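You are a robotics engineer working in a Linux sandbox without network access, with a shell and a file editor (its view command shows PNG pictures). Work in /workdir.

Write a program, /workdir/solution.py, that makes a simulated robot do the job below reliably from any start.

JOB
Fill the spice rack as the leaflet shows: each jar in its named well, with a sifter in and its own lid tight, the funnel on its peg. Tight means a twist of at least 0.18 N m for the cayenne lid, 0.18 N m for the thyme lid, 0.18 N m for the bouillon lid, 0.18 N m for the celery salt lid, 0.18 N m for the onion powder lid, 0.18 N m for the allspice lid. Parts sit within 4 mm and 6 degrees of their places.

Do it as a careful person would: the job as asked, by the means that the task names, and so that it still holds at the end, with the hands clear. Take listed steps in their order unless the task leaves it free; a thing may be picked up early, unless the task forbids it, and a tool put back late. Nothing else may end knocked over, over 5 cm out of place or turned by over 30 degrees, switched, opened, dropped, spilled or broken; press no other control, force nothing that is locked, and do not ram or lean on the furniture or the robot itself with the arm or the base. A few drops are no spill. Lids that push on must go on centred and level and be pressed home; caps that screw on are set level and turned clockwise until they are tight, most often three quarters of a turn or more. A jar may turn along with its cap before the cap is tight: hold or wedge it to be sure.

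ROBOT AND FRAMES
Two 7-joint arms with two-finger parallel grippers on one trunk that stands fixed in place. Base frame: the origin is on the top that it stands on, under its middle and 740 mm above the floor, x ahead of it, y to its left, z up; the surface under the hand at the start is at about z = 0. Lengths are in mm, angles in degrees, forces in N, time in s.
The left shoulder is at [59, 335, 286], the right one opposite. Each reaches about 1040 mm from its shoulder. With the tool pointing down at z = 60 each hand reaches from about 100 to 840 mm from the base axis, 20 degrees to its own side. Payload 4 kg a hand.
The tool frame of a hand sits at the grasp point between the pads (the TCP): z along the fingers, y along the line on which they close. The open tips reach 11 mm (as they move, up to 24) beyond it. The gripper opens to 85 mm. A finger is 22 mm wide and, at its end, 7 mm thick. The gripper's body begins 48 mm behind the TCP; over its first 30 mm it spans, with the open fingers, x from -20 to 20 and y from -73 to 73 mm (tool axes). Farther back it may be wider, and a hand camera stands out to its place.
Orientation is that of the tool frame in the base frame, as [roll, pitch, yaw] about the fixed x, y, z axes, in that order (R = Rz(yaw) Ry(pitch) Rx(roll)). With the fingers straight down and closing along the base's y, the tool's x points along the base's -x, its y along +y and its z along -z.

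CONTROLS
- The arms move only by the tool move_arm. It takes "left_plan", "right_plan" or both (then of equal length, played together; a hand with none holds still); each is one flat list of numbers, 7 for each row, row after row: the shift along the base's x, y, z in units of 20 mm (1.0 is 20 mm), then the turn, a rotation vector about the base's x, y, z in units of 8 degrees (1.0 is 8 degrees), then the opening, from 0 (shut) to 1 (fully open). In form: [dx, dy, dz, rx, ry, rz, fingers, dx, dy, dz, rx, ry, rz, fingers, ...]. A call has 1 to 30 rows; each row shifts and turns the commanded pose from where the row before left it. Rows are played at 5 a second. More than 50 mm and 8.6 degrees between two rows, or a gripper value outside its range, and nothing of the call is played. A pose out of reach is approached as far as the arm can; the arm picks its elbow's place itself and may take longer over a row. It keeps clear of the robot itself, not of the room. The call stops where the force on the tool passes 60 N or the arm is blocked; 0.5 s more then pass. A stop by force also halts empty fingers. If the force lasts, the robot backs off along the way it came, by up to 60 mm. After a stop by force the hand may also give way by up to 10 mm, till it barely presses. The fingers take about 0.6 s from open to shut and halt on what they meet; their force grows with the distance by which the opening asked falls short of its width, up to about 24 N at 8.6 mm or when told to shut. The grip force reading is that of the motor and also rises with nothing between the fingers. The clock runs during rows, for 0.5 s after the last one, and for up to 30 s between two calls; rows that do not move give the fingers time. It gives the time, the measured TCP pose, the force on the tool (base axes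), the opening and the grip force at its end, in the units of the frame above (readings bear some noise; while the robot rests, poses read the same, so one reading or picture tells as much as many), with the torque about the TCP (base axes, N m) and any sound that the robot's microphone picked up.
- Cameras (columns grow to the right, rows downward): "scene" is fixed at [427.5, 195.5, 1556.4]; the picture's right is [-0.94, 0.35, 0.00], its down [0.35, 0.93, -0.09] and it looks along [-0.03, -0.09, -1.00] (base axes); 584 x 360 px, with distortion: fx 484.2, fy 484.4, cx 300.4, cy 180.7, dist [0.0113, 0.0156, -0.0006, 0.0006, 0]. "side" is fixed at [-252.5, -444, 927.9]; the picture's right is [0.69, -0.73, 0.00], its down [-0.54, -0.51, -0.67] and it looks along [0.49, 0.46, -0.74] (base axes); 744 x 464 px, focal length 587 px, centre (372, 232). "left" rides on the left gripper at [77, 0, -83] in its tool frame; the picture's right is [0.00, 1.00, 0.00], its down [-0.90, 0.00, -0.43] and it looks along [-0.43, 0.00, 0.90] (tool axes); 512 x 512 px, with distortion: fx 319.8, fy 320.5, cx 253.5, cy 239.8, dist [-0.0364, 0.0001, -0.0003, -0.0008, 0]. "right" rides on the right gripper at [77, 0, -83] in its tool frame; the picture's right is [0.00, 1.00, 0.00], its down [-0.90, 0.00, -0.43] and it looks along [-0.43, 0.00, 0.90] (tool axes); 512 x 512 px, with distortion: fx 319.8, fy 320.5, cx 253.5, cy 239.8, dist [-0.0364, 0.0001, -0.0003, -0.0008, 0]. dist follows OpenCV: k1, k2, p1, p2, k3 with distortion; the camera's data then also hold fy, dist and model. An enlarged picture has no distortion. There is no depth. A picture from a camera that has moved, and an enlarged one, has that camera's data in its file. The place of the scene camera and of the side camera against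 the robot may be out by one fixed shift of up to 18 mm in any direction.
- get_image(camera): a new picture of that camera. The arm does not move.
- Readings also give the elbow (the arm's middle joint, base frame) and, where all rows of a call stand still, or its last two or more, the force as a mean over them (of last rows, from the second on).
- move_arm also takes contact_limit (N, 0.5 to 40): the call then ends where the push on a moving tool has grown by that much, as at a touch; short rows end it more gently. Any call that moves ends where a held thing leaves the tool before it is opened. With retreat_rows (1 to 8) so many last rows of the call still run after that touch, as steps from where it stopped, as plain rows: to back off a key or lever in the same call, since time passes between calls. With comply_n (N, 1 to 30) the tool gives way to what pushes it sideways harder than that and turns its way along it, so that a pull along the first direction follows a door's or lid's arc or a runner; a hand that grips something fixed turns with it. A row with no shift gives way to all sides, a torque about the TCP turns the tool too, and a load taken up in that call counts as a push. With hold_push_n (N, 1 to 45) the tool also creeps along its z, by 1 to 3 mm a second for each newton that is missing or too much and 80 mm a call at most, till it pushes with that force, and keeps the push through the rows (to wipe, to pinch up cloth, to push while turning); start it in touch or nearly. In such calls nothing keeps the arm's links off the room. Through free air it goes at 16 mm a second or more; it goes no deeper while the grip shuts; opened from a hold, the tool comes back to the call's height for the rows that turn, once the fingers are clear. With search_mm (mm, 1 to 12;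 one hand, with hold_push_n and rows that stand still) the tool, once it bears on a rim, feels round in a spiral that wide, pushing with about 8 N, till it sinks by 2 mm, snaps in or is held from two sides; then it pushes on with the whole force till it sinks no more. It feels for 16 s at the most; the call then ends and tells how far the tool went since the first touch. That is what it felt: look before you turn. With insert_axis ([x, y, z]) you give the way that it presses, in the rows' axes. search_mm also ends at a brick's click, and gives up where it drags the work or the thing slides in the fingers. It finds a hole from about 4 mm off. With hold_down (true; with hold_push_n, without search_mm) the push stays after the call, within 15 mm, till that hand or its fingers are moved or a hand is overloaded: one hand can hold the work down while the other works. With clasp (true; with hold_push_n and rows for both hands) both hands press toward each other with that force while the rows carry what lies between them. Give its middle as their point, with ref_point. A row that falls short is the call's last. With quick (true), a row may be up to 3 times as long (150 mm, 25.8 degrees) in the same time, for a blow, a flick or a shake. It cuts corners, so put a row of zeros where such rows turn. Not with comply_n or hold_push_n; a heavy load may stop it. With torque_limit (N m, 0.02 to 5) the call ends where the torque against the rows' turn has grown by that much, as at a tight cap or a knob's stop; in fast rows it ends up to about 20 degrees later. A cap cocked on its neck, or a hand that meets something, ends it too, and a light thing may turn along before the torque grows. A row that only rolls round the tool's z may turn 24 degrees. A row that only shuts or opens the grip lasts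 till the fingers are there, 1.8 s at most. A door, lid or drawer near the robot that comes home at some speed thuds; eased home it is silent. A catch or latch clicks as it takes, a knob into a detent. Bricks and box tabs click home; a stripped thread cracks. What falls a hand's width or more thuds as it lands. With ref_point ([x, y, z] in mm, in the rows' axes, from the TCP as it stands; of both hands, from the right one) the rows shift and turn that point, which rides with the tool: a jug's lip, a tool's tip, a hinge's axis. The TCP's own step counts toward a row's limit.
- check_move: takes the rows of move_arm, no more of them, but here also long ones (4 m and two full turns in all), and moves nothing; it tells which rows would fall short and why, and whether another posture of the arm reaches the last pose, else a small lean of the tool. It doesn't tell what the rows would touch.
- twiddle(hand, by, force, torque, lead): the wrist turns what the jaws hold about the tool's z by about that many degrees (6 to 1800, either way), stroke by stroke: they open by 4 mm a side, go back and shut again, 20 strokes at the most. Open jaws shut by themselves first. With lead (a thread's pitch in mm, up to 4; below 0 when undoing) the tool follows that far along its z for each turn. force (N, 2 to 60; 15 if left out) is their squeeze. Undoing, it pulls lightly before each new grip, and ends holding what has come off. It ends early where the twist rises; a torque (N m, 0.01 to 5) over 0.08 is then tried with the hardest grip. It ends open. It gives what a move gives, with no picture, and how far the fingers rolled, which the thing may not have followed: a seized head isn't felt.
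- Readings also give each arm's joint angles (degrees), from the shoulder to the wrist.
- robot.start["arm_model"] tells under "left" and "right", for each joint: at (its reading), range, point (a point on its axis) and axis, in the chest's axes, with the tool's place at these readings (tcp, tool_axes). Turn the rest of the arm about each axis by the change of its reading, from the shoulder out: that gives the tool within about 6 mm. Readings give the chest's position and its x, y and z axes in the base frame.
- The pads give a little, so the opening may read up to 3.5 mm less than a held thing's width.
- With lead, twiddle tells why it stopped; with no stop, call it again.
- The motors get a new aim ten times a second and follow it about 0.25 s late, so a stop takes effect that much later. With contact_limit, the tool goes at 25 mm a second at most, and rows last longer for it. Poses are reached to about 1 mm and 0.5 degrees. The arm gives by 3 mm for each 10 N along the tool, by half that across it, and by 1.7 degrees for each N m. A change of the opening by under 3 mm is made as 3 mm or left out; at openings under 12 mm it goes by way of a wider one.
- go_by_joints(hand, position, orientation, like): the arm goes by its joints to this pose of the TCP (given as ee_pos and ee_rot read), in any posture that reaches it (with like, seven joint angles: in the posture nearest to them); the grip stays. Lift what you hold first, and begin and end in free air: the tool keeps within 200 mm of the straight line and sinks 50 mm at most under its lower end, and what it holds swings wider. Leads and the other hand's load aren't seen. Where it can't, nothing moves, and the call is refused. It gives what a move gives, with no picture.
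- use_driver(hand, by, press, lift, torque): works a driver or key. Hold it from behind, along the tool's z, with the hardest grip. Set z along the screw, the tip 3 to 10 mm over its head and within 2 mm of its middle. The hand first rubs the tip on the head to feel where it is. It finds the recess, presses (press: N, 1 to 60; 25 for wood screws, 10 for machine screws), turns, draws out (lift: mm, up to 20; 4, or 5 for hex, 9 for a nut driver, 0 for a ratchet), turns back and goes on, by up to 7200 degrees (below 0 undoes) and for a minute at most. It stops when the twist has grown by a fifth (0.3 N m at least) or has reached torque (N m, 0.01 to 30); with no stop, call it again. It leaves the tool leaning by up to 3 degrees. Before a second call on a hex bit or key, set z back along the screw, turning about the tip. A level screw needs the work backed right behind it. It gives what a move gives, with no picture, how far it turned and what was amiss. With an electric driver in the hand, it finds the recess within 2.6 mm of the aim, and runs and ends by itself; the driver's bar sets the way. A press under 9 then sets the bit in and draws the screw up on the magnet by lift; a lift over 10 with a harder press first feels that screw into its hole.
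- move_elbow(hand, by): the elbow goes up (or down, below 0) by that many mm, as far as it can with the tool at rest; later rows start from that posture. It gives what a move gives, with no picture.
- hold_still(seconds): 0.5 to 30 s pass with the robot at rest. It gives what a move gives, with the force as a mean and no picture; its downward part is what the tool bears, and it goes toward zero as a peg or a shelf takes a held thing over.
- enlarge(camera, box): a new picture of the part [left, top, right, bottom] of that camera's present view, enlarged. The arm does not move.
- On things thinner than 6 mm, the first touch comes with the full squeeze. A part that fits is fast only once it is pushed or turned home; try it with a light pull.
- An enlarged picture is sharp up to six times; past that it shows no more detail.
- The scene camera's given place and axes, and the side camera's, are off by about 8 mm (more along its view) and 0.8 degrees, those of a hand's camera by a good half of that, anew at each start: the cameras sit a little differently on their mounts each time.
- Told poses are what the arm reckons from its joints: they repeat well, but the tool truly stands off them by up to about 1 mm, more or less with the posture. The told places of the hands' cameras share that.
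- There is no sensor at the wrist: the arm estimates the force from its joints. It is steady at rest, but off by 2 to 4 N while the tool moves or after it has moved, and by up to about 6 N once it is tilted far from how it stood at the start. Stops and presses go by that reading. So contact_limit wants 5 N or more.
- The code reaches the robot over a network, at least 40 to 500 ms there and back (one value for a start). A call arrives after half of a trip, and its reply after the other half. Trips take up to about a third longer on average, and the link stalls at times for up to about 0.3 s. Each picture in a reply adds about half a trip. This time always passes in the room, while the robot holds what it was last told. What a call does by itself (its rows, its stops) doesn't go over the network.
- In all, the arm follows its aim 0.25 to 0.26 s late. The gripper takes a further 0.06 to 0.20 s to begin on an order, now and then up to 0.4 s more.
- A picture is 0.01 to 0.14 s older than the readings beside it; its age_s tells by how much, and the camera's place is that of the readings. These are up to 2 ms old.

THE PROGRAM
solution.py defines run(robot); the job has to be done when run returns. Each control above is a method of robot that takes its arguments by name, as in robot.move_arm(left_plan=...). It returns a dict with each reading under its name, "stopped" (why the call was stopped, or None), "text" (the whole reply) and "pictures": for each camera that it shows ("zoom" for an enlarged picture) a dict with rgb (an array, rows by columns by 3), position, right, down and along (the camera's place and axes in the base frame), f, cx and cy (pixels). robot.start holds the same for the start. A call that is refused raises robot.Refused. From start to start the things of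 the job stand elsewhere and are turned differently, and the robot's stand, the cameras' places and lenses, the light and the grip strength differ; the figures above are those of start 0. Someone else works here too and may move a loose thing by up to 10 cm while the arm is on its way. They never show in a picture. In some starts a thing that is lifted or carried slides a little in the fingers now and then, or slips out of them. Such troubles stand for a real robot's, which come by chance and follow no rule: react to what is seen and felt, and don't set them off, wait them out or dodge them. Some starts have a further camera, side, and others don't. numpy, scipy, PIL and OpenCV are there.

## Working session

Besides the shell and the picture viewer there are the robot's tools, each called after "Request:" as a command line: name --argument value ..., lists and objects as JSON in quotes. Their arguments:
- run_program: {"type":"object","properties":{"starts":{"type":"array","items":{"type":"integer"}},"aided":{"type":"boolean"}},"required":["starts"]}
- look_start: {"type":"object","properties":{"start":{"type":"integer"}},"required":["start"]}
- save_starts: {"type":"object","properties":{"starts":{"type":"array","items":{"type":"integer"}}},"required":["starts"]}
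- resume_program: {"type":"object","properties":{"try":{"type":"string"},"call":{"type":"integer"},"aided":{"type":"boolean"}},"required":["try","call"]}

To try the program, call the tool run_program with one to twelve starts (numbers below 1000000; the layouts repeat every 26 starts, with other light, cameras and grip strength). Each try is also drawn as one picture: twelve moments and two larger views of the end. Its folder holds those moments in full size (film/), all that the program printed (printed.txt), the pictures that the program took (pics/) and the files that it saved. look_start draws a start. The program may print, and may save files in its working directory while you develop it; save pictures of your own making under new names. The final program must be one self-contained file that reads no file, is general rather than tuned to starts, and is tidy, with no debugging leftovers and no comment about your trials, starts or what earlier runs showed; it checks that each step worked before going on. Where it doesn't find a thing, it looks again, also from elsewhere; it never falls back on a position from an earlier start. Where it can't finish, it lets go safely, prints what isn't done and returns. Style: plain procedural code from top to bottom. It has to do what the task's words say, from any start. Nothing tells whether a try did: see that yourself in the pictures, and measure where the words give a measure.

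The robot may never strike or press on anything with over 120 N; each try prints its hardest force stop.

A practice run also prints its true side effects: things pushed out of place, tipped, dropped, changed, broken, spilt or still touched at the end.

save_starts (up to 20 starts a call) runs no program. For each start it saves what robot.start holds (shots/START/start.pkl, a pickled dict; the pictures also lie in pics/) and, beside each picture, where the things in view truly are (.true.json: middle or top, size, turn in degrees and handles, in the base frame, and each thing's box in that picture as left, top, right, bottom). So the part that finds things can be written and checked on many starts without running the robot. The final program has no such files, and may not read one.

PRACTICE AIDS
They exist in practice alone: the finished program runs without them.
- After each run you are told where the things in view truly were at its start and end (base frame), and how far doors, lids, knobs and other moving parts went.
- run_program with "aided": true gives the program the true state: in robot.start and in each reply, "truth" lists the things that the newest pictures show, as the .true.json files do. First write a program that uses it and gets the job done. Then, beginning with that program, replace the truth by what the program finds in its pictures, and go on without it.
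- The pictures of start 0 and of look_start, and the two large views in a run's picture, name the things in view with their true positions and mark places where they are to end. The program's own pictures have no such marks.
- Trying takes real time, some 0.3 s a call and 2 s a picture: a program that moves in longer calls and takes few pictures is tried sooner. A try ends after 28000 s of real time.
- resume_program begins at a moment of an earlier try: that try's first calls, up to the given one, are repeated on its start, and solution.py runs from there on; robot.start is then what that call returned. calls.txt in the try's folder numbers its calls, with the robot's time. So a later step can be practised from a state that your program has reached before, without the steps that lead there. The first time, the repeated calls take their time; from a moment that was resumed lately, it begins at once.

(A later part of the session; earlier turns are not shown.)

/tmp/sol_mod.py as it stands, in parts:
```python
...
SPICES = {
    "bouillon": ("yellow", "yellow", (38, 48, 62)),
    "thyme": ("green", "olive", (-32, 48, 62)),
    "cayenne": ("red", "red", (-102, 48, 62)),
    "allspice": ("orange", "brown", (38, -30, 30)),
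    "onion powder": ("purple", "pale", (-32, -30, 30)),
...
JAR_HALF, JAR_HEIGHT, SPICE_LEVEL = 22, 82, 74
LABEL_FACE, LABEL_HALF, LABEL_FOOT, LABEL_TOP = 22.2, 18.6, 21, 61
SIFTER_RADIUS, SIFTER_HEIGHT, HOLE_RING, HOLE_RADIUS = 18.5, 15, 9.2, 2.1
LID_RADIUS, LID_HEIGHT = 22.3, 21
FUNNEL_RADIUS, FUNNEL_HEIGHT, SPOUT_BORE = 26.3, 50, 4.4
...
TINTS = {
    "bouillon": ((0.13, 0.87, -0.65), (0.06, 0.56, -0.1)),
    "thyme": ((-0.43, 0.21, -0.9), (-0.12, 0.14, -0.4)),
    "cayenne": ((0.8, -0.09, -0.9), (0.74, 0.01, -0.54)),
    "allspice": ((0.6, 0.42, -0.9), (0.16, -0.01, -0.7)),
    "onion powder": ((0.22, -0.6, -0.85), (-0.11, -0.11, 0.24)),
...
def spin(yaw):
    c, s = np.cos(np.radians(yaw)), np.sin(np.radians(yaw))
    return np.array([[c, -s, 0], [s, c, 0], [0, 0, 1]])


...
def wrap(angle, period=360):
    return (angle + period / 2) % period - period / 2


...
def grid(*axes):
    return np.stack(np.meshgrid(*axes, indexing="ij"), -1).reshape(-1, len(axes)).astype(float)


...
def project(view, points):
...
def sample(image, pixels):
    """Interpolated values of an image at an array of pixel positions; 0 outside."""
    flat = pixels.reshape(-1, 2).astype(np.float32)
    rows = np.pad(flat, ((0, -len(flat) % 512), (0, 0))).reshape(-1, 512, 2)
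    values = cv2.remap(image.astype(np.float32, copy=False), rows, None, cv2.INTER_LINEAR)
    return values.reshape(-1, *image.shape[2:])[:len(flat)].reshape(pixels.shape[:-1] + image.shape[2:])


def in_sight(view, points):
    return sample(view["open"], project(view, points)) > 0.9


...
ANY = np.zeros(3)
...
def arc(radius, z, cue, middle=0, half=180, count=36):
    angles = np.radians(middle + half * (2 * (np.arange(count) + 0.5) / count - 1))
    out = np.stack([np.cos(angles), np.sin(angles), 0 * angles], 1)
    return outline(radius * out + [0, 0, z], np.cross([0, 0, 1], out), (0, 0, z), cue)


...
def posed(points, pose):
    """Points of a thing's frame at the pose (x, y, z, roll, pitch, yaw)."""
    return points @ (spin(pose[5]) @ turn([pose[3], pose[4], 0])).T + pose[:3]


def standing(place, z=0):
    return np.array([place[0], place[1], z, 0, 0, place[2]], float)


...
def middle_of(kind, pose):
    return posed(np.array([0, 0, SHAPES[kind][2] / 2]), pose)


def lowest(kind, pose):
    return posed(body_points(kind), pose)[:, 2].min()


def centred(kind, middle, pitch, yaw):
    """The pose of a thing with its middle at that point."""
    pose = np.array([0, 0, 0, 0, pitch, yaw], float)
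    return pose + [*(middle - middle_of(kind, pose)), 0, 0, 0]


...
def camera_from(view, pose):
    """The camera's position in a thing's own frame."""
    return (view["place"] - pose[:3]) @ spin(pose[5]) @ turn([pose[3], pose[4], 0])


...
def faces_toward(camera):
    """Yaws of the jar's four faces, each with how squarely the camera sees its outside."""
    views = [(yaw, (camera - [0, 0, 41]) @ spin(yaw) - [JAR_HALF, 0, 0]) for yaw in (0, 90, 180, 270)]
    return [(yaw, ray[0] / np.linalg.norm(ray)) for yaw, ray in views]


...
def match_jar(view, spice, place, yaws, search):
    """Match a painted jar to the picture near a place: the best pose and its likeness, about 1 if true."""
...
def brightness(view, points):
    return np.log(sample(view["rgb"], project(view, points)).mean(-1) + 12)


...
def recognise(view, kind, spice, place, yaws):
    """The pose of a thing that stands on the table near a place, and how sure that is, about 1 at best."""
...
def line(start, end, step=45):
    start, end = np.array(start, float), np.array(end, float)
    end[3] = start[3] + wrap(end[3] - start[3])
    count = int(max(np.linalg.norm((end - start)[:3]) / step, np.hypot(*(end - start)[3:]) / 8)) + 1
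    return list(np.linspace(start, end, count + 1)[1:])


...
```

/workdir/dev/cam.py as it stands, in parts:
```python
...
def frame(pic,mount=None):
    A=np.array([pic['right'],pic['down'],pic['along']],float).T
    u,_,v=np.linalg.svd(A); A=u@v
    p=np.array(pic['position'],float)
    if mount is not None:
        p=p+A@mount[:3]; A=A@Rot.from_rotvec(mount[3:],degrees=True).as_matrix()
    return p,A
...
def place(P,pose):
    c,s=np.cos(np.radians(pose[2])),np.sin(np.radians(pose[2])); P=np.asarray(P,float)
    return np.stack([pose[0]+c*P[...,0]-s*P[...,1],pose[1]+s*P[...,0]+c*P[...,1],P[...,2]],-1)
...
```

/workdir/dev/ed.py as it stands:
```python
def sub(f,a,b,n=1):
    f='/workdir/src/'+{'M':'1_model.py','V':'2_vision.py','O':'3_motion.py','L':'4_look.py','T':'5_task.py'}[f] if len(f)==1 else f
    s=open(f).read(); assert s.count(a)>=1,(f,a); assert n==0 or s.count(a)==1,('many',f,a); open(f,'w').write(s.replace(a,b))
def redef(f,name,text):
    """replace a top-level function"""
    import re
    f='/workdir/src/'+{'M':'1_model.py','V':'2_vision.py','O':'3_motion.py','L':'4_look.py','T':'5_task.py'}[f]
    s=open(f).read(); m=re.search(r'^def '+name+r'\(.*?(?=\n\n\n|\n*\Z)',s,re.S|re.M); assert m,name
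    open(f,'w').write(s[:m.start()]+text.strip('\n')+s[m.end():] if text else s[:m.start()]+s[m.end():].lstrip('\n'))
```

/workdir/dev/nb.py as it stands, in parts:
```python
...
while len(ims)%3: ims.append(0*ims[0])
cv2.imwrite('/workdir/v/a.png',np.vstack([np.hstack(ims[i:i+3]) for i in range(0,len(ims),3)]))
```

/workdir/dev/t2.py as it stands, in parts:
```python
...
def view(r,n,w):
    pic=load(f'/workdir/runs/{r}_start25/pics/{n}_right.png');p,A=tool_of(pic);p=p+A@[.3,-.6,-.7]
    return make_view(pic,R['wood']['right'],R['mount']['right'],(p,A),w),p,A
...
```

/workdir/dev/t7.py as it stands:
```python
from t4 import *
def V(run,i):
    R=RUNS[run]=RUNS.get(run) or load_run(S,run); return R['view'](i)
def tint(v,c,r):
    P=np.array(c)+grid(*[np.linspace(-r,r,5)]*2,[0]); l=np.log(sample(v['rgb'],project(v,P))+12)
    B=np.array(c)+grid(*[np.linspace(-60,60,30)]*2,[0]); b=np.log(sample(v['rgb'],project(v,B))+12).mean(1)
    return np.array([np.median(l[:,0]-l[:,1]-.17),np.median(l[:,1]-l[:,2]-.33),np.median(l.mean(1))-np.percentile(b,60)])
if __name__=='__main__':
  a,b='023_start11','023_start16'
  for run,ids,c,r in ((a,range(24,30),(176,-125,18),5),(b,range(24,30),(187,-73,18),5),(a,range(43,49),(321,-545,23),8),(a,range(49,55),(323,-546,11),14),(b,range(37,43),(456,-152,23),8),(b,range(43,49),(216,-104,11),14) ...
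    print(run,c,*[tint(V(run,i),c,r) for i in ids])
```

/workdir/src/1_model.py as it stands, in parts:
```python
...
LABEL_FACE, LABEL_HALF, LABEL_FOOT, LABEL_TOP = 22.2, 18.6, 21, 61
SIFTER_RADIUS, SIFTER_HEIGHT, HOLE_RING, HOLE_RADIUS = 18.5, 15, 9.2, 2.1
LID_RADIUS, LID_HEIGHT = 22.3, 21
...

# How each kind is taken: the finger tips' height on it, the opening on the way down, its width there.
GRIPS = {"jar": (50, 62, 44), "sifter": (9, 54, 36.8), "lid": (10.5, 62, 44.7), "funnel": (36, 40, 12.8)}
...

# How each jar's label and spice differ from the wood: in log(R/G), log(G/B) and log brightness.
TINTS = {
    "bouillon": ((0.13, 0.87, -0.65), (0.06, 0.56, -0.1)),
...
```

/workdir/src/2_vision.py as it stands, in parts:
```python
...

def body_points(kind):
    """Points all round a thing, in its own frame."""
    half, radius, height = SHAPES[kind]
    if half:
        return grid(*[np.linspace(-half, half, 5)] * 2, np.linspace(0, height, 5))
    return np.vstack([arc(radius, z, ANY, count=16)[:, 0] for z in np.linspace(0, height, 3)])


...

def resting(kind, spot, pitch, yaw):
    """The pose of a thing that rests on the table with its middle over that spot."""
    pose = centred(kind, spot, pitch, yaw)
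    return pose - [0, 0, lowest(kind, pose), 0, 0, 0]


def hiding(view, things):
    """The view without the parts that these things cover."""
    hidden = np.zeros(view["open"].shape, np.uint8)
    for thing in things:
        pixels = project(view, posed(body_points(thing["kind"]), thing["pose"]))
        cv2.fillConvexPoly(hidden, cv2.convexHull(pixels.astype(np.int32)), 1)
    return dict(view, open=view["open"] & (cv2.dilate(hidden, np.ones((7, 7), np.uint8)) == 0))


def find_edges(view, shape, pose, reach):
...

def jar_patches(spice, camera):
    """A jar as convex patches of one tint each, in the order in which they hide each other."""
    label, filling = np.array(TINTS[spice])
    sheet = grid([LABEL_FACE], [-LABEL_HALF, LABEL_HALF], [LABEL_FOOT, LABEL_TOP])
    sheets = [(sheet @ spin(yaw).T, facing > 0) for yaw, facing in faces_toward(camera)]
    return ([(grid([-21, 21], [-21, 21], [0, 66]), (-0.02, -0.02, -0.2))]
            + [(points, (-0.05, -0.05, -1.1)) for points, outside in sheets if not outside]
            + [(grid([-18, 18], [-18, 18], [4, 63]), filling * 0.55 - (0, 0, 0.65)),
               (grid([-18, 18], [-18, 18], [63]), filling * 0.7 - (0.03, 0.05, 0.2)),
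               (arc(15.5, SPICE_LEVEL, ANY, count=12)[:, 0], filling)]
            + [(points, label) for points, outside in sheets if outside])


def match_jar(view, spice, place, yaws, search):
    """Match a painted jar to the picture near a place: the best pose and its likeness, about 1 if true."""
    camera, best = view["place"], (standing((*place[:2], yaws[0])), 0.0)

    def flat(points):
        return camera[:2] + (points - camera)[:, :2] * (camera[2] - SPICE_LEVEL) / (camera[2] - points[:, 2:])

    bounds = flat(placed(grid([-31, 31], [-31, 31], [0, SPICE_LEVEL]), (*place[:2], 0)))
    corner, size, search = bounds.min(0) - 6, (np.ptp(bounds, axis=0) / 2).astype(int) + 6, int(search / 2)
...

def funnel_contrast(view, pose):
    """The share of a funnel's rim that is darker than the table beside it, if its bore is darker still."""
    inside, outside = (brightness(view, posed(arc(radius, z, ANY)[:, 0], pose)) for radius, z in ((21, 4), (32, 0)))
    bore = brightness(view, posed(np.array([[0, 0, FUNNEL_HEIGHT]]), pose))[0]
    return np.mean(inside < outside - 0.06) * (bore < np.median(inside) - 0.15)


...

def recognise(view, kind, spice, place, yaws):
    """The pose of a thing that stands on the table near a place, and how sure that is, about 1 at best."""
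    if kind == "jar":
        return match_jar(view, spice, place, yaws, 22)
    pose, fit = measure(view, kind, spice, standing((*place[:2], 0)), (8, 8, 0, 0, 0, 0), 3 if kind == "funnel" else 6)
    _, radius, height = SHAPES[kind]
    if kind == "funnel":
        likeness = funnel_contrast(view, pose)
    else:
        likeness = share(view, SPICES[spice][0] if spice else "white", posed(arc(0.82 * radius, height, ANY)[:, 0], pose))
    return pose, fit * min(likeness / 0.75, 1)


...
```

```bash
cd /workdir; cp -r src src_bak3; cd dev; cat > e1.py <<'E'
from ed import *
sub('M','''# How each kind is taken:''','''# The round kinds as stacks of cones, each with the radius and height of its two ends.
PROFILES = {"sifter": [((PLUG_RADIUS, 0), (PLUG_RADIUS, 7.5)), ((SIFTER_RADIUS, 7.5), (SIFTER_RADIUS, SIFTER_HEIGHT))],
            "lid": [((LID_RADIUS, 0), (LID_RADIUS, LID_HEIGHT))],
            "funnel": [((FUNNEL_RADIUS, 0), (6.6, 27)), ((6.6, 27), (5.6, FUNNEL_HEIGHT))]}

# The pitch of each kind when it lies on its side.
LYING = {"jar": 90, "sifter": 90, "lid": 90, "funnel": 113}

# How each kind is taken:''')
sub('M','SIFTER_RADIUS, SIFTER_HEIGHT, HOLE_RING, HOLE_RADIUS = 18.5, 15, 9.2, 2.1','SIFTER_RADIUS, SIFTER_HEIGHT, PLUG_RADIUS, HOLE_RING, HOLE_RADIUS = 18.5, 15, 14.9, 9.2, 2.1')
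sub('M','''# How each jar's label and spice differ from the wood: in log(R/G), log(G/B) and log brightness.
TINTS''','''# How things differ from the wood in log(R/G), log(G/B) and log brightness: each label and spice,
# the sifters and the funnel.
PLAIN_TINTS = {"sifter": (-0.13, -0.26, 0.18), "funnel": (-0.1, -0.22, -0.08)}
TINTS''')
redef('V','body_points','''
def cones(kind):
    return [np.vstack([arc(radius, z, ANY, count=16)[:, 0] for radius, z in ends]) for ends in PROFILES[kind]]


def body_points(kind):
    """Points all round a thing, in its own frame."""
    if kind == "jar":
        return grid(*[np.linspace(-JAR_HALF, JAR_HALF, 5)] * 2, np.linspace(0, JAR_HEIGHT, 5))
    return np.vstack(cones(kind))
''')
redef('V','resting','''
def resting(kind, spot, pitch, yaw):
    """The pose of a thing with its middle over a spot on which it rests."""
    pose = centred(kind, spot, pitch, yaw)
    return pose + [0, 0, spot[2] - lowest(kind, pose), 0, 0, 0]


def turned_over(kind, pose):
    return centred(kind, middle_of(kind, pose), wrap(pose[4] + 180), pose[5])


def stands(pose):
    """Whether a thing stands upright on the table."""
    return pose[4] == 0 and abs(pose[2]) < 1
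''')
redef('V','jar_patches','''
def patches(kind, spice, camera):
    """A thing as convex patches of one tint each, in the order in which they hide each other."""
    if kind != "jar":
        return [(points, TINTS[spice][0] if spice else PLAIN_TINTS[kind]) for points in cones(kind)]
    label, filling = np.array(TINTS[spice])
    sheet = grid([LABEL_FACE], [-LABEL_HALF, LABEL_HALF], [LABEL_FOOT, LABEL_TOP])
    sheets = [(sheet @ spin(yaw).T, facing > 0) for yaw, facing in faces_toward(camera)]
    top = [(grid([-18, 18], [-18, 18], [63]), filling * 0.7 - (0.03, 0.05, 0.2)),
           (arc(15.5, SPICE_LEVEL, ANY, count=12)[:, 0], filling)]
    neck = np.vstack([arc(16, z, ANY, count=12)[:, 0] for z in (63, SPICE_LEVEL)])
    return ([(grid([-21, 21], [-21, 21], [0, 66]), (-0.02, -0.02, -0.2))]
            + [(points, (-0.05, -0.05, -1.1)) for points, outside in sheets if not outside]
            + [(grid([-18, 18], [-18, 18], [4, 63]), filling * 0.55 - (0, 0, 0.65))]
            + (top if camera[2] > JAR_HEIGHT else [(neck, (-0.04, -0.03, -0.3))])
            + [(points, label) for points, outside in sheets if outside])
''')
redef('V','match_jar','''
def paint_sums(view, kind, spice, poses, reach):
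    """For each pose, shifted by up to reach steps of 2 mm, what picture and paint have in common and in all."""
    camera, weight = view["place"], np.float32([1, 1, 0.5])
    corners = np.vstack([posed(body_points(kind), pose) for pose in poses])
    level = corners[:, 2].max() - 8

    def flat(points):
        return camera[:2] + (points - camera)[:, :2] * (camera[2] - level) / (camera[2] - np.minimum(points[:, 2:], level + 8))

    corner, size = flat(corners).min(0) - 6, (np.ptp(flat(corners), axis=0) / 2).astype(int) + 6
    cells = grid(*(corner[i] + 0.5 + 2 * np.arange(-reach, size[i] + reach) for i in (0, 1)), [level])
    pixels = project(view, cells.reshape(*size + 2 * reach, 3))
    seen, log = sample(view["open"], pixels), np.log(sample(view["rgb"], pixels) + 12)
    sums = np.zeros((len(poses), 2, 2 * reach + 1, 2 * reach + 1))
    if seen.mean() < 0.2:
        return sums
    tints = np.dstack([log[..., 0] - log[..., 1] - 0.17, log[..., 1] - log[..., 2] - 0.33,
                       log.mean(2) - np.percentile(log.mean(2)[seen > 0.5], 60)]) * weight * seen[..., None]
    for i, pose in enumerate(poses):
        canvas = np.zeros((*2 * size, 4), np.float32)
        for points, tint in patches(kind, spice, camera_from(view, pose)):
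            hull = cv2.convexHull((16 * (flat(posed(points, pose)) - corner)[:, ::-1]).astype(np.int32))
            cv2.fillConvexPoly(canvas, hull, (*np.multiply(tint, weight).tolist(), 1), shift=4)
        canvas = cv2.resize(canvas, None, fx=0.5, fy=0.5, interpolation=cv2.INTER_AREA)
        painted, counts = cv2.GaussianBlur(canvas[..., :3], (0, 0), 0.6), cv2.dilate(canvas[..., 3], np.ones((5, 5)))
        common, of_picture, of_paint = (cv2.matchTemplate(image, template, cv2.TM_CCORR) for image, template in (
            (tints, painted), ((tints ** 2).sum(2), counts), (seen, (painted ** 2).sum(2))))
        sums[i] = common, of_picture + np.maximum(of_paint, 0.7 * (painted ** 2).sum())
    return sums


def match_paint(views, kind, spice, poses, search):
    """Match a painted thing to the pictures near these poses: the best pose and its likeness, about 1 if true."""
    reach = int(search / 2)
    sums = sum(paint_sums(view, kind, spice, poses, reach) for view in views)
    likeness = 2.2 * sums[:, 0] / (sums[:, 1] + 1e-6)
    i, *cell = np.unravel_index(likeness.argmax(), likeness.shape)
    return poses[i] + [*2 * (np.array(cell) - reach), 0, 0, 0, 0], float(likeness.max())


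def match_resting(views, kind, spice, spot, flat_pitch=0):
    """The same for a thing that rests near a spot, flat or on its side."""
    flat = [resting(kind, spot, flat_pitch, yaw) for yaw in range(0, 90 if kind == "jar" else 1, 9)]
    lying = [resting(kind, spot, LYING[kind], yaw) for yaw in range(0, 360, 15)]
    pose, _ = max((match_paint(views, kind, spice, poses, 22) for poses in (flat, lying)), key=lambda match: match[1])
    spot = np.r_[middle_of(kind, pose)[:2], spot[2]]
    return match_paint(views, kind, spice, [resting(kind, spot, pose[4], pose[5] + yaw) for yaw in range(-9, 10, 3)], 6)
''')
sub('V','''def recognise(view, kind, spice, place, yaws):''','''def recognise(view, kind, spice, place, yaws):''')
sub('V','return match_jar(view, spice, place, yaws, 22)','return match_paint([view], kind, spice, [standing((*place[:2], yaw)) for yaw in yaws], 22)')
sub('V','''def funnel_contrast(view, pose):''','''def hollowness(view, pose):
    """The share of a lid's top that is darker just inside the rim, as its open end is."""
    inside, rim = (brightness(view, posed(arc(radius, LID_HEIGHT, ANY)[:, 0], pose)) for radius in (16.5, 20.8))
    return np.mean(inside < rim - 0.15)


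def funnel_contrast(view, pose):''')
E
python3 e1.py; cat > t8.py <<'E'
from t7 import *
import time
a,b,c,d='023_start11','023_start16','023_start10','023_start27'
cases=[(a,'sifter',None,(176,-125),-90,120,range(24,28),(28,29)),(b,'sifter',None,(187,-73),-90,120,range(24,28),(28,29)),(a,'sifter',None,(172,-126),90,-60,range(30,34),(34,35)),
(a,'sifter',None,(162,-106),0,0,range(36,40),(40,)),
(a,'lid','cayenne',(321,-545),-90,60,range(43,47),(47,48)),(a,'lid','cayenne',(323,-546),180,0,range(49,53),(53,54)),(a,'lid','cayenne',(324,-547),90,60,range(55,59),(59,60)),
(b,'lid','thyme',(456,-152),-90,90,range(37,41),(41,42)),(b,'lid','thyme',(216,-104),180,0,range(43,47),(47,48)),(b,'lid','thyme',(424,-196),90,120,range(49,53),(53,54)),
(c,'lid','cayenne',(158,-33),-90,210,range(31,35),(35,36)),(c,'lid','cayenne',(160,-64),90,60,range(43,47),(47,48)),
(a,'jar','thyme',(173,-216),-90,240,(67,),(68,69)),(d,'jar','thyme',(555,393),-90,-60,range(32,36),(36,37)),(a,'jar','cayenne',(510,-494),90,-104,range(76,80),()),(c,'jar','cayenne',(265,-53),90,119,range(78,82),()),(b,'jar','cayenne',(422,570),90,169,range(63,67),()),(c,'jar','thyme',(118,85),90,78,range(55,65),()),
(a,'funnel',None,(154,13),113,16,range(82,86),()),(b,'funnel',None,(320,-193),113,-103,range(69,73),()),(d,'funnel',None,(248,-12),0,0,range(50,54),())]
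def fmt(kind,p,s,xy,pitch,yaw):
    m=middle_of(kind,p); dy=wrap(p[5]-yaw-(180 if pitch<0 else 0))
    return f"[{m[0]-xy[0]:.0f},{m[1]-xy[1]:.0f} p{p[4]:.0f} y{dy:.0f} {s:.2f}]"
if __name__=='__main__':
  for run,kind,sp,xy,pitch,yaw,far,near in cases:
    spot=np.array([xy[0]+7,xy[1]-6,0.]); vs=[v for v in (V(run,i) for i in far) if in_sight(v,spot[None])[0]]
    t=time.time(); r=match_resting(vs,kind,sp,spot); t=time.time()-t
    print(run[-2:],kind,pitch,fmt(kind,*r,xy,pitch,yaw),f'{t:.1f}s','| single',*[fmt(kind,*match_resting([v],kind,sp,spot),xy,pitch,yaw) for v in vs[:3]],'| near',*[fmt(kind,*match_resting([V(run,i)],kind,sp,spot),xy,pitch,yaw) for i in near])
    if kind=='jar': print('      as upright',*[f"{recognise(v,kind,sp,spot,np.arange(0,90,9))[1]:.2f}" for v in vs+[V(run,i) for i in near]])
E
python3 t8.py
```

```text
11 sifter -90 [-3,0 p90 y0 0.92] 0.4s | single [-1,0 p90 y0 0.99] [-1,0 p90 y0 0.96] [-7,-2 p90 y6 0.88] | near [-3,2 p90 y-3 0.71] [-7,2 p90 y3 0.60]
16 sifter -90 [-3,-2 p90 y0 0.85] 0.3s | single [-3,-2 p90 y0 0.94] [-3,-4 p90 y0 0.86] [-7,-4 p90 y-174 0.85] | near [-9,0 p90 y9 0.73] [-21,-2 p90 y159 0.66]
11 sifter 90 [-1,-2 p90 y0 0.81] 0.3s | single [-7,-6 p90 y6 0.80] [-5,0 p90 y3 0.78] [-1,0 p90 y3 0.90] | near [-11,0 p90 y9 0.65] [-1,0 p90 y-3 0.64]
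11 sifter 0 [-1,0 p0 y6 0.93] 0.3s | single [-1,0 p0 y6 0.93] [-1,0 p0 y9 0.97] [1,0 p0 y-9 0.93] | near [-5,6 p0 y-9 0.83]
11 lid -90 [1,0 p90 y-180 1.04] 0.3s | single [1,0 p90 y-180 1.05] [1,0 p90 y-180 1.05] [1,2 p90 y-180 1.02] | near [1,2 p90 y-180 0.97] [-5,-10 p0 y111 0.96]
11 lid 180 [1,0 p0 y0 1.04] 0.3s | single [1,0 p0 y3 1.05] [1,0 p0 y-3 1.02] [1,0 p0 y-9 0.99] | near [1,0 p0 y9 1.01] [1,0 p0 y-6 1.00]
11 lid 90 [1,0 p90 y0 1.04] 0.3s | single [-1,0 p90 y0 1.03] [-1,0 p90 y3 1.04] [1,0 p90 y0 1.05] | near [1,0 p90 y0 1.01] [1,0 p90 y-3 1.00]
16 lid -90 [1,0 p90 y-180 1.00] 0.3s | single [1,0 p90 y-180 1.00] [1,0 p90 y-177 1.01] [1,0 p90 y177 1.00] | near [1,0 p90 y177 0.94] [1,-2 p90 y-180 0.96]
16 lid 180 [1,-2 p0 y3 0.97] 0.3s | single [1,-2 p0 y3 1.00] [1,-2 p0 y9 0.85] [1,-2 p0 y6 0.97] | near [-1,0 p0 y-9 0.96] [-1,2 p0 y9 0.95]
16 lid 90 [1,0 p90 y0 0.99] 0.2s | single [1,0 p90 y0 0.98] [1,-2 p90 y0 0.99] [1,0 p90 y-3 0.99] | near [1,0 p90 y0 0.97] [1,0 p90 y0 0.99]
10 lid -90 [-1,-2 p90 y0 1.04] 0.2s | single [-1,0 p90 y0 1.06] [1,-2 p90 y0 1.05] [-1,-2 p90 y3 1.04] | near [-1,0 p90 y-6 1.02] [1,0 p90 y0 1.01]
10 lid 90 [1,-2 p90 y0 1.03] 0.2s | single [-1,0 p90 y-3 1.04] [-1,-2 p90 y3 1.03] [-1,-2 p90 y-3 1.04] | near [-1,-2 p90 y0 1.01] [-1,-2 p90 y-3 1.01]
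11 jar -90 [3,2 p90 y0 0.91] 0.1s | single [3,2 p90 y0 0.91] | near [1,2 p90 y-180 0.90] [1,2 p90 y177 0.87]
      as upright 0.69 0.77 0.65
27 jar -90 [1,2 p90 y90 0.85] 0.5s | single [1,2 p90 y-180 0.83] [1,2 p90 y0 0.90] [1,2 p90 y84 0.85] | near [1,2 p90 y-180 0.85] [1,0 p90 y-180 0.81]
      as upright 0.58 0.60 0.61 0.65 0.66 0.48
11 jar 90 [1,0 p90 y-1 0.94] 0.5s | single [1,0 p90 y-1 0.95] [1,0 p90 y-1 0.95] [-1,0 p90 y-4 0.94] | near
      as upright 0.91 0.94 0.86 0.87
10 jar 90 [1,0 p90 y-89 0.93] 0.5s | single [1,0 p90 y-89 0.93] [1,2 p90 y-89 0.94] [-1,0 p90 y-89 0.93] | near
      as upright 0.83 0.85 0.90 0.87
16 jar 90 [1,0 p90 y-88 0.94] 0.4s | single [1,0 p90 y-88 0.95] [1,0 p90 y-88 0.94] [1,0 p90 y-88 0.93] | near
      as upright 0.92 0.89 0.88 0.86
10 jar 90 [-1,-2 p90 y144 0.87] 0.9s | single [1,0 p90 y141 0.88] [1,0 p90 y-36 0.88] [-1,-2 p90 y138 0.89] | near
      as upright 0.76 0.74 0.77 0.71 0.76 0.70 0.76 0.75
11 funnel 113 [-3,2 p113 y-118 0.78] 0.3s | single [-1,2 p113 y-118 0.70] [-1,-0 p113 y-118 0.84] [-3,2 p113 y-115 0.85] | near
16 funnel 113 [-1,-2 p113 y-140 0.89] 0.3s | single [-3,-4 p113 y-140 0.84] [3,-12 p0 y106 0.87] [1,-2 p113 y-137 0.96] | near
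27 funnel 0 [-5,8 p113 y81 0.45] 0.3s | single [-11,-4 p113 y138 0.59] [-21,-10 p113 y171 0.41] [-15,14 p113 y81 0.45] | near
```

```bash
cd /workdir/dev; cat > t9.py <<'E'
from t8 import *
out=[]
for run,sp,ids,xy in ((a,'thyme',(67,68),(173,-216)),(d,'thyme',(32,33,34,35),(555,393)),(a,'cayenne',(76,78),(510,-494)),(c,'cayenne',(78,79),(265,-53)),(b,'cayenne',(65,),(422,570)),(c,'thyme',(56,58,60),(118,85))):
    for i in ids:
        v=V(run,i); p,s=match_resting([v],'jar',sp,np.array([*xy,0.]))
        if run==d: p=resting('jar',np.array([*xy,0.]),-90,-60)
        if run==a and sp=='thyme': p=resting('jar',np.array([*xy,0.]),-90,240)
        sgn=-1 if p[4]>0 else 1
        P=grid([22*sgn],np.arange(-40,40,.33),np.arange(-20,100,.33)).reshape(243,-1,3)
        im=np.clip(sample(v['rgb'],project(v,posed(P,p))),0,255).astype(np.uint8)[:,:,::-1].copy()
        for z in range(0,90,10): cv2.line(im,(int((z+20)*3.03),0),(int((z+20)*3.03),10),(255,0,0))
        cv2.putText(im,f'{run[-2:]} {i} cam {camera_from(v,p).round()}',(3,235),0,.45,(255,0,0)); out.append(im)
while len(out)%4: out.append(0*out[0])
cv2.imwrite('/workdir/v/a.png',np.vstack([np.hstack(out[i:i+4]) for i in range(0,len(out),4)]))
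E
python3 t9.py
```

```text
(no output)
```

View /workdir/v/a.png

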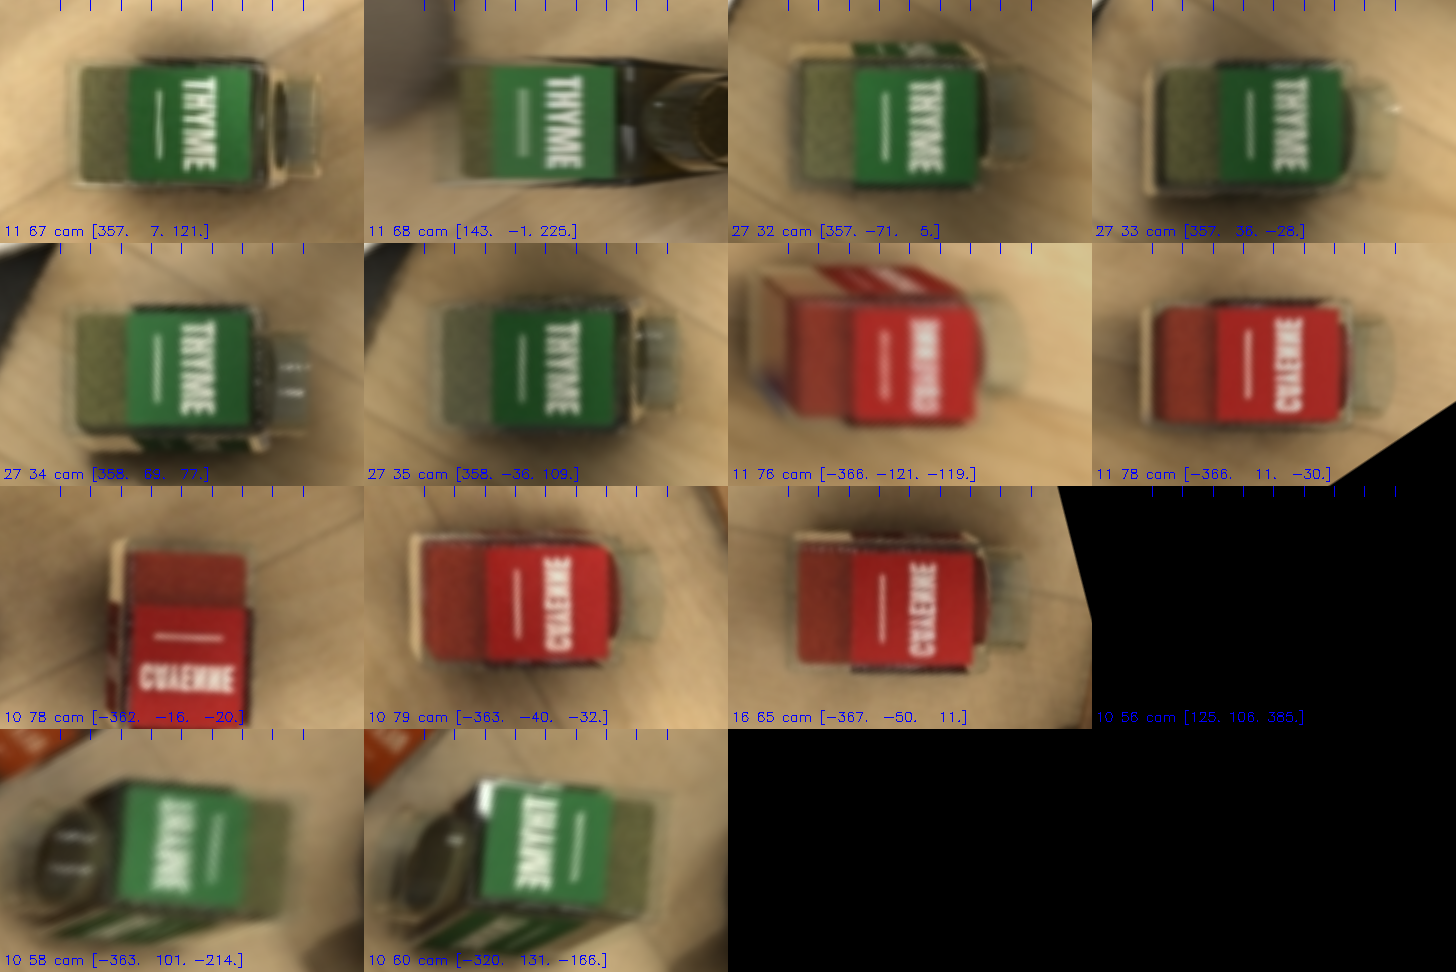

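```bash
cd /workdir/dev; cat > e2.py <<'E'
from ed import *
redef('V','patches','''
def patches(kind, spice, camera, lying):
    """A thing as convex patches of one tint each, in the order in which they hide each other."""
    if kind != "jar":
        return [(points, TINTS[spice][0] if spice else PLAIN_TINTS[kind]) for points in cones(kind)]
    label, filling = np.array(TINTS[spice])
    sheet = grid([LABEL_FACE], [-LABEL_HALF, LABEL_HALF], [LABEL_FOOT, LABEL_TOP])
    fronts, backs = ([spin(yaw).T for yaw, facing in faces_toward(camera) if side * facing > 0] for side in (1, -1))
    glass = [(grid([-21, 21], [-21, 21], [0, 66]), (-0.02, -0.02, -0.2))] + [(sheet @ face, (-0.05, -0.05, -1.1)) for face in backs]
    contents, labels = grid([-18, 18], [-18, 18], [4, 63]), [(sheet @ face, label) for face in fronts]
    if lying:
        neck = np.vstack([arc(16, z, ANY, count=12)[:, 0] for z in (63, JAR_HEIGHT)])
        lettering = 0.5 * label - (0, 0, 0.6) if SPICES[spice][0] == "yellow" else 0.3 * label - (0.08, 0.15, -0.15)
        return ([(neck, (-0.04, -0.03, -0.25))] + glass + [(contents, 0.9 * filling - (0, 0, 0.35))] + labels
                + [(grid([LABEL_FACE], [-15, 15], [40, 50]) @ face, lettering) for face in fronts])
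    return glass + [(contents, 0.55 * filling - (0, 0, 0.65)), (contents[1::2], 0.7 * filling - (0.03, 0.05, 0.2)),
                    (arc(15.5, SPICE_LEVEL, ANY, count=12)[:, 0], filling)] + labels
''')
sub('V','patches(kind, spice, camera_from(view, pose)):','patches(kind, spice, camera_from(view, pose), pose[4] != 0):')
E
python3 e2.py; sed -i 's/(510,-494),90,-104/(510,-494),90,-104/; s/(265,-53),90,119/(265,-53),90,29/; s/(422,570),90,169/(422,570),90,79/; s/(118,85),90,78/(118,85),90,40/; s/(154,13),113,16/(154,13),113,-102/; s/(320,-193),113,-103/(320,-193),113,117/' t8.py; python3 t8.py | tail -15
```

```text
11 jar -90 [1,-0 p90 y0 0.97] 0.1s | single [1,-0 p90 y0 0.97] | near [1,2 p90 y0 0.94] [1,2 p90 y-3 0.91]
      as upright 0.69 0.77 0.65
27 jar -90 [1,2 p90 y0 0.92] 0.4s | single [1,2 p90 y0 0.91] [1,2 p90 y0 0.95] [1,2 p90 y0 0.90] | near [1,2 p90 y0 0.86] [1,0 p90 y3 0.82]
      as upright 0.58 0.60 0.61 0.65 0.66 0.48
11 jar 90 [1,0 p90 y-1 1.01] 0.5s | single [1,0 p90 y2 1.00] [1,0 p90 y-1 1.02] [1,0 p90 y-1 1.02] | near
      as upright 0.91 0.94 0.86 0.87
10 jar 90 [1,0 p90 y1 1.00] 0.5s | single [1,0 p90 y1 1.01] [-1,2 p90 y1 1.01] [1,0 p90 y1 0.99] | near
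      as upright 0.83 0.85 0.90 0.87
16 jar 90 [1,0 p90 y-1 1.01] 0.4s | single [1,0 p90 y2 1.01] [1,0 p90 y2 1.00] [1,0 p90 y2 1.00] | near
      as upright 0.92 0.89 0.88 0.86
10 jar 90 [1,0 p90 y-1 0.94] 1.0s | single [1,0 p90 y2 0.95] [1,0 p90 y-1 0.96] [1,0 p90 y-4 0.95] | near
      as upright 0.76 0.74 0.77 0.71 0.76 0.70 0.76 0.75
11 funnel 113 [-3,2 p113 y0 0.78] 0.3s | single [-1,2 p113 y0 0.70] [-1,-0 p113 y0 0.84] [-3,2 p113 y3 0.85] | near
16 funnel 113 [-1,-2 p113 y0 0.89] 0.4s | single [-3,-4 p113 y0 0.84] [3,-12 p0 y-114 0.87] [1,-2 p113 y3 0.96] | near
27 funnel 0 [-5,8 p113 y81 0.45] 0.3s | single [-11,-4 p113 y138 0.59] [-21,-10 p113 y171 0.41] [-15,14 p113 y81 0.45] | near
```

```bash
cd /workdir; python3 - <<'E'
import glob,re,numpy as np,collections
H=collections.defaultdict(list);C=collections.defaultdict(list);L=collections.defaultdict(list);TW=[];I=collections.defaultdict(list)
for f in sorted(glob.glob('runs/02[12]_*/log.txt')):
    for l in open(f):
        w=l.split()
        nums=lambda s:[float(x) for x in re.findall(r'-?\d+\.?\d*(?:e-?\d+)?',s)]
        if len(w)<3: continue
        if w[1]=='held': H[w[2]].append((nums(l.split(w[2],1)[1]),f[5:16],w[0]))
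        if w[1]=='check': C[w[2]].append((nums(l.split(w[2],1)[1]),f[5:16],w[0]))
        if w[1]=='locate': L[w[2]].append((nums(l.split(w[2],1)[1]),f[5:16],w[0]))
        if w[1]=='twiddle': TW.append((nums(l)[1],nums(l.split('[')[-1])[2]))
        if w[1]=='insert': I[w[2]].append(nums(l.split('touch')[1])[:2])
np.set_printoptions(precision=2,suppress=True,linewidth=200)
for name,D in (('held',H),('check',C)):
  for k,v in D.items():
    a=np.array([x[0] for x in v]); print(name,k,len(a),'\n  min',a.min(0),'\n  med',np.median(a,0),'\n  max',a.max(0))
for k,v in H.items():
    for x in v:
        if max(map(abs,x[0][:3]))>2.5 or abs(x[0][3])>3 or x[0][4]<.6: print(k,x)
for k,v in L.items(): print('locate',k,np.percentile([x[0][-1] for x in v],[0,1,5,50]))
print(np.percentile(TW,[0,5,50,95,100],axis=0).T)
for k,v in I.items(): print('insert',k,len(v),np.percentile(v,[0,5,50,95,100],axis=0).T)
E
```

```text
held jar 105 
  min [-1.   -1.5  -2.4  -3.11  0.81] 
  med [ 0.3   0.   -0.9   0.17  0.95] 
  max [2.1  1.4  2.   1.58 1.  ]
held sifter 87 
  min [-1.4  -1.7  -0.3  -0.66  0.79] 
  med [-0.2   0.1   0.1  -0.19  1.  ] 
  max [1.1  1.2  1.5  0.51 1.  ]
held lid 126 
  min [-1.7  -1.3  -4.   -1.01  0.53] 
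  med [ 0.    0.1  -0.1   0.24  0.97] 
  max [2.3  1.6  1.4  2.65 1.03]
held funnel 26 
  min [-1.1  -0.9  -1.5  -0.84  0.73] 
  med [ 0.1   0.   -0.55  0.47  0.92] 
  max [0.6 0.9 0.1 1.4 1. ]
check jar 36 
  min [-0.8  -1.   -0.1   0.    0.   -0.5   0.74] 
  med [ 0.35 -0.2   1.1   0.    0.   -0.1   0.98] 
  max [1.3 0.8 3.8 0.  0.  0.4 1. ]
check sifter 36 
  min [-0.6 -0.9 -1.3  0.   0.  -0.8  1. ] 
  med [ 0.5   0.   -0.8   0.    0.   21.25  1.  ] 
  max [ 1.1  1.  -0.4  0.   0.  42.3  1. ]
check lid 36 
  min [-1.8  -1.1  -3.6   0.    0.   -0.    0.52] 
  med [-0.4  0.2  0.6  0.   0.   0.   0.9] 
  max [ 1.1  1.5  2.2  0.   0.  -0.   1. ]
check funnel 6 
  min [-0.9  -0.9  -1.1   0.    0.    0.    0.69] 
  med [-0.05  0.   -0.8   0.    0.    0.    0.8 ] 
  max [ 0.6  0.9 -0.3  0.   0.   0.   0.9]
jar ([2.1, 0.2, -0.4, -3.11, 0.98], '021_start16', '357.8')
lid ([-1.4, 0.4, -0.2, -1.01, 0.53], '021_start10', '621.5')
lid ([-0.7, -0.3, -4.0, 0.46, 0.94], '022_start0/', '836.1')
lid ([-0.0, -0.2, -3.3, 0.39, 0.97], '022_start29', '162.3')
locate jar [0.78 0.82 0.87 0.94]
locate sifter [0.   0.84 0.94 1.  ]
locate lid [0.67 0.82 0.89 1.  ]
locate funnel [0.   0.27 0.54 0.73]
[[422.   432.   446.5  459.   460.  ]
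 [-12.7  -11.03  -8.45  -5.08  -2.7 ]]
insert jar 37 [[ 0.24  0.32  1.    4.54 17.57]
 [ 0.2   0.24  0.88  1.68 17.57]]
insert sifter 36 [[-1.17 -1.   -0.55  0.16  0.36]
 [-3.12 -2.9  -0.83  0.03  0.22]]
insert lid 37 [[-0.95 -0.58  0.1   4.14  4.76]
 [-3.99 -1.46 -0.12  0.75  3.67]]
insert funnel 6 [[-0.44 -0.37 -0.05  0.38  0.42]
 [-0.44 -0.37 -0.05  0.38  0.42]]
```

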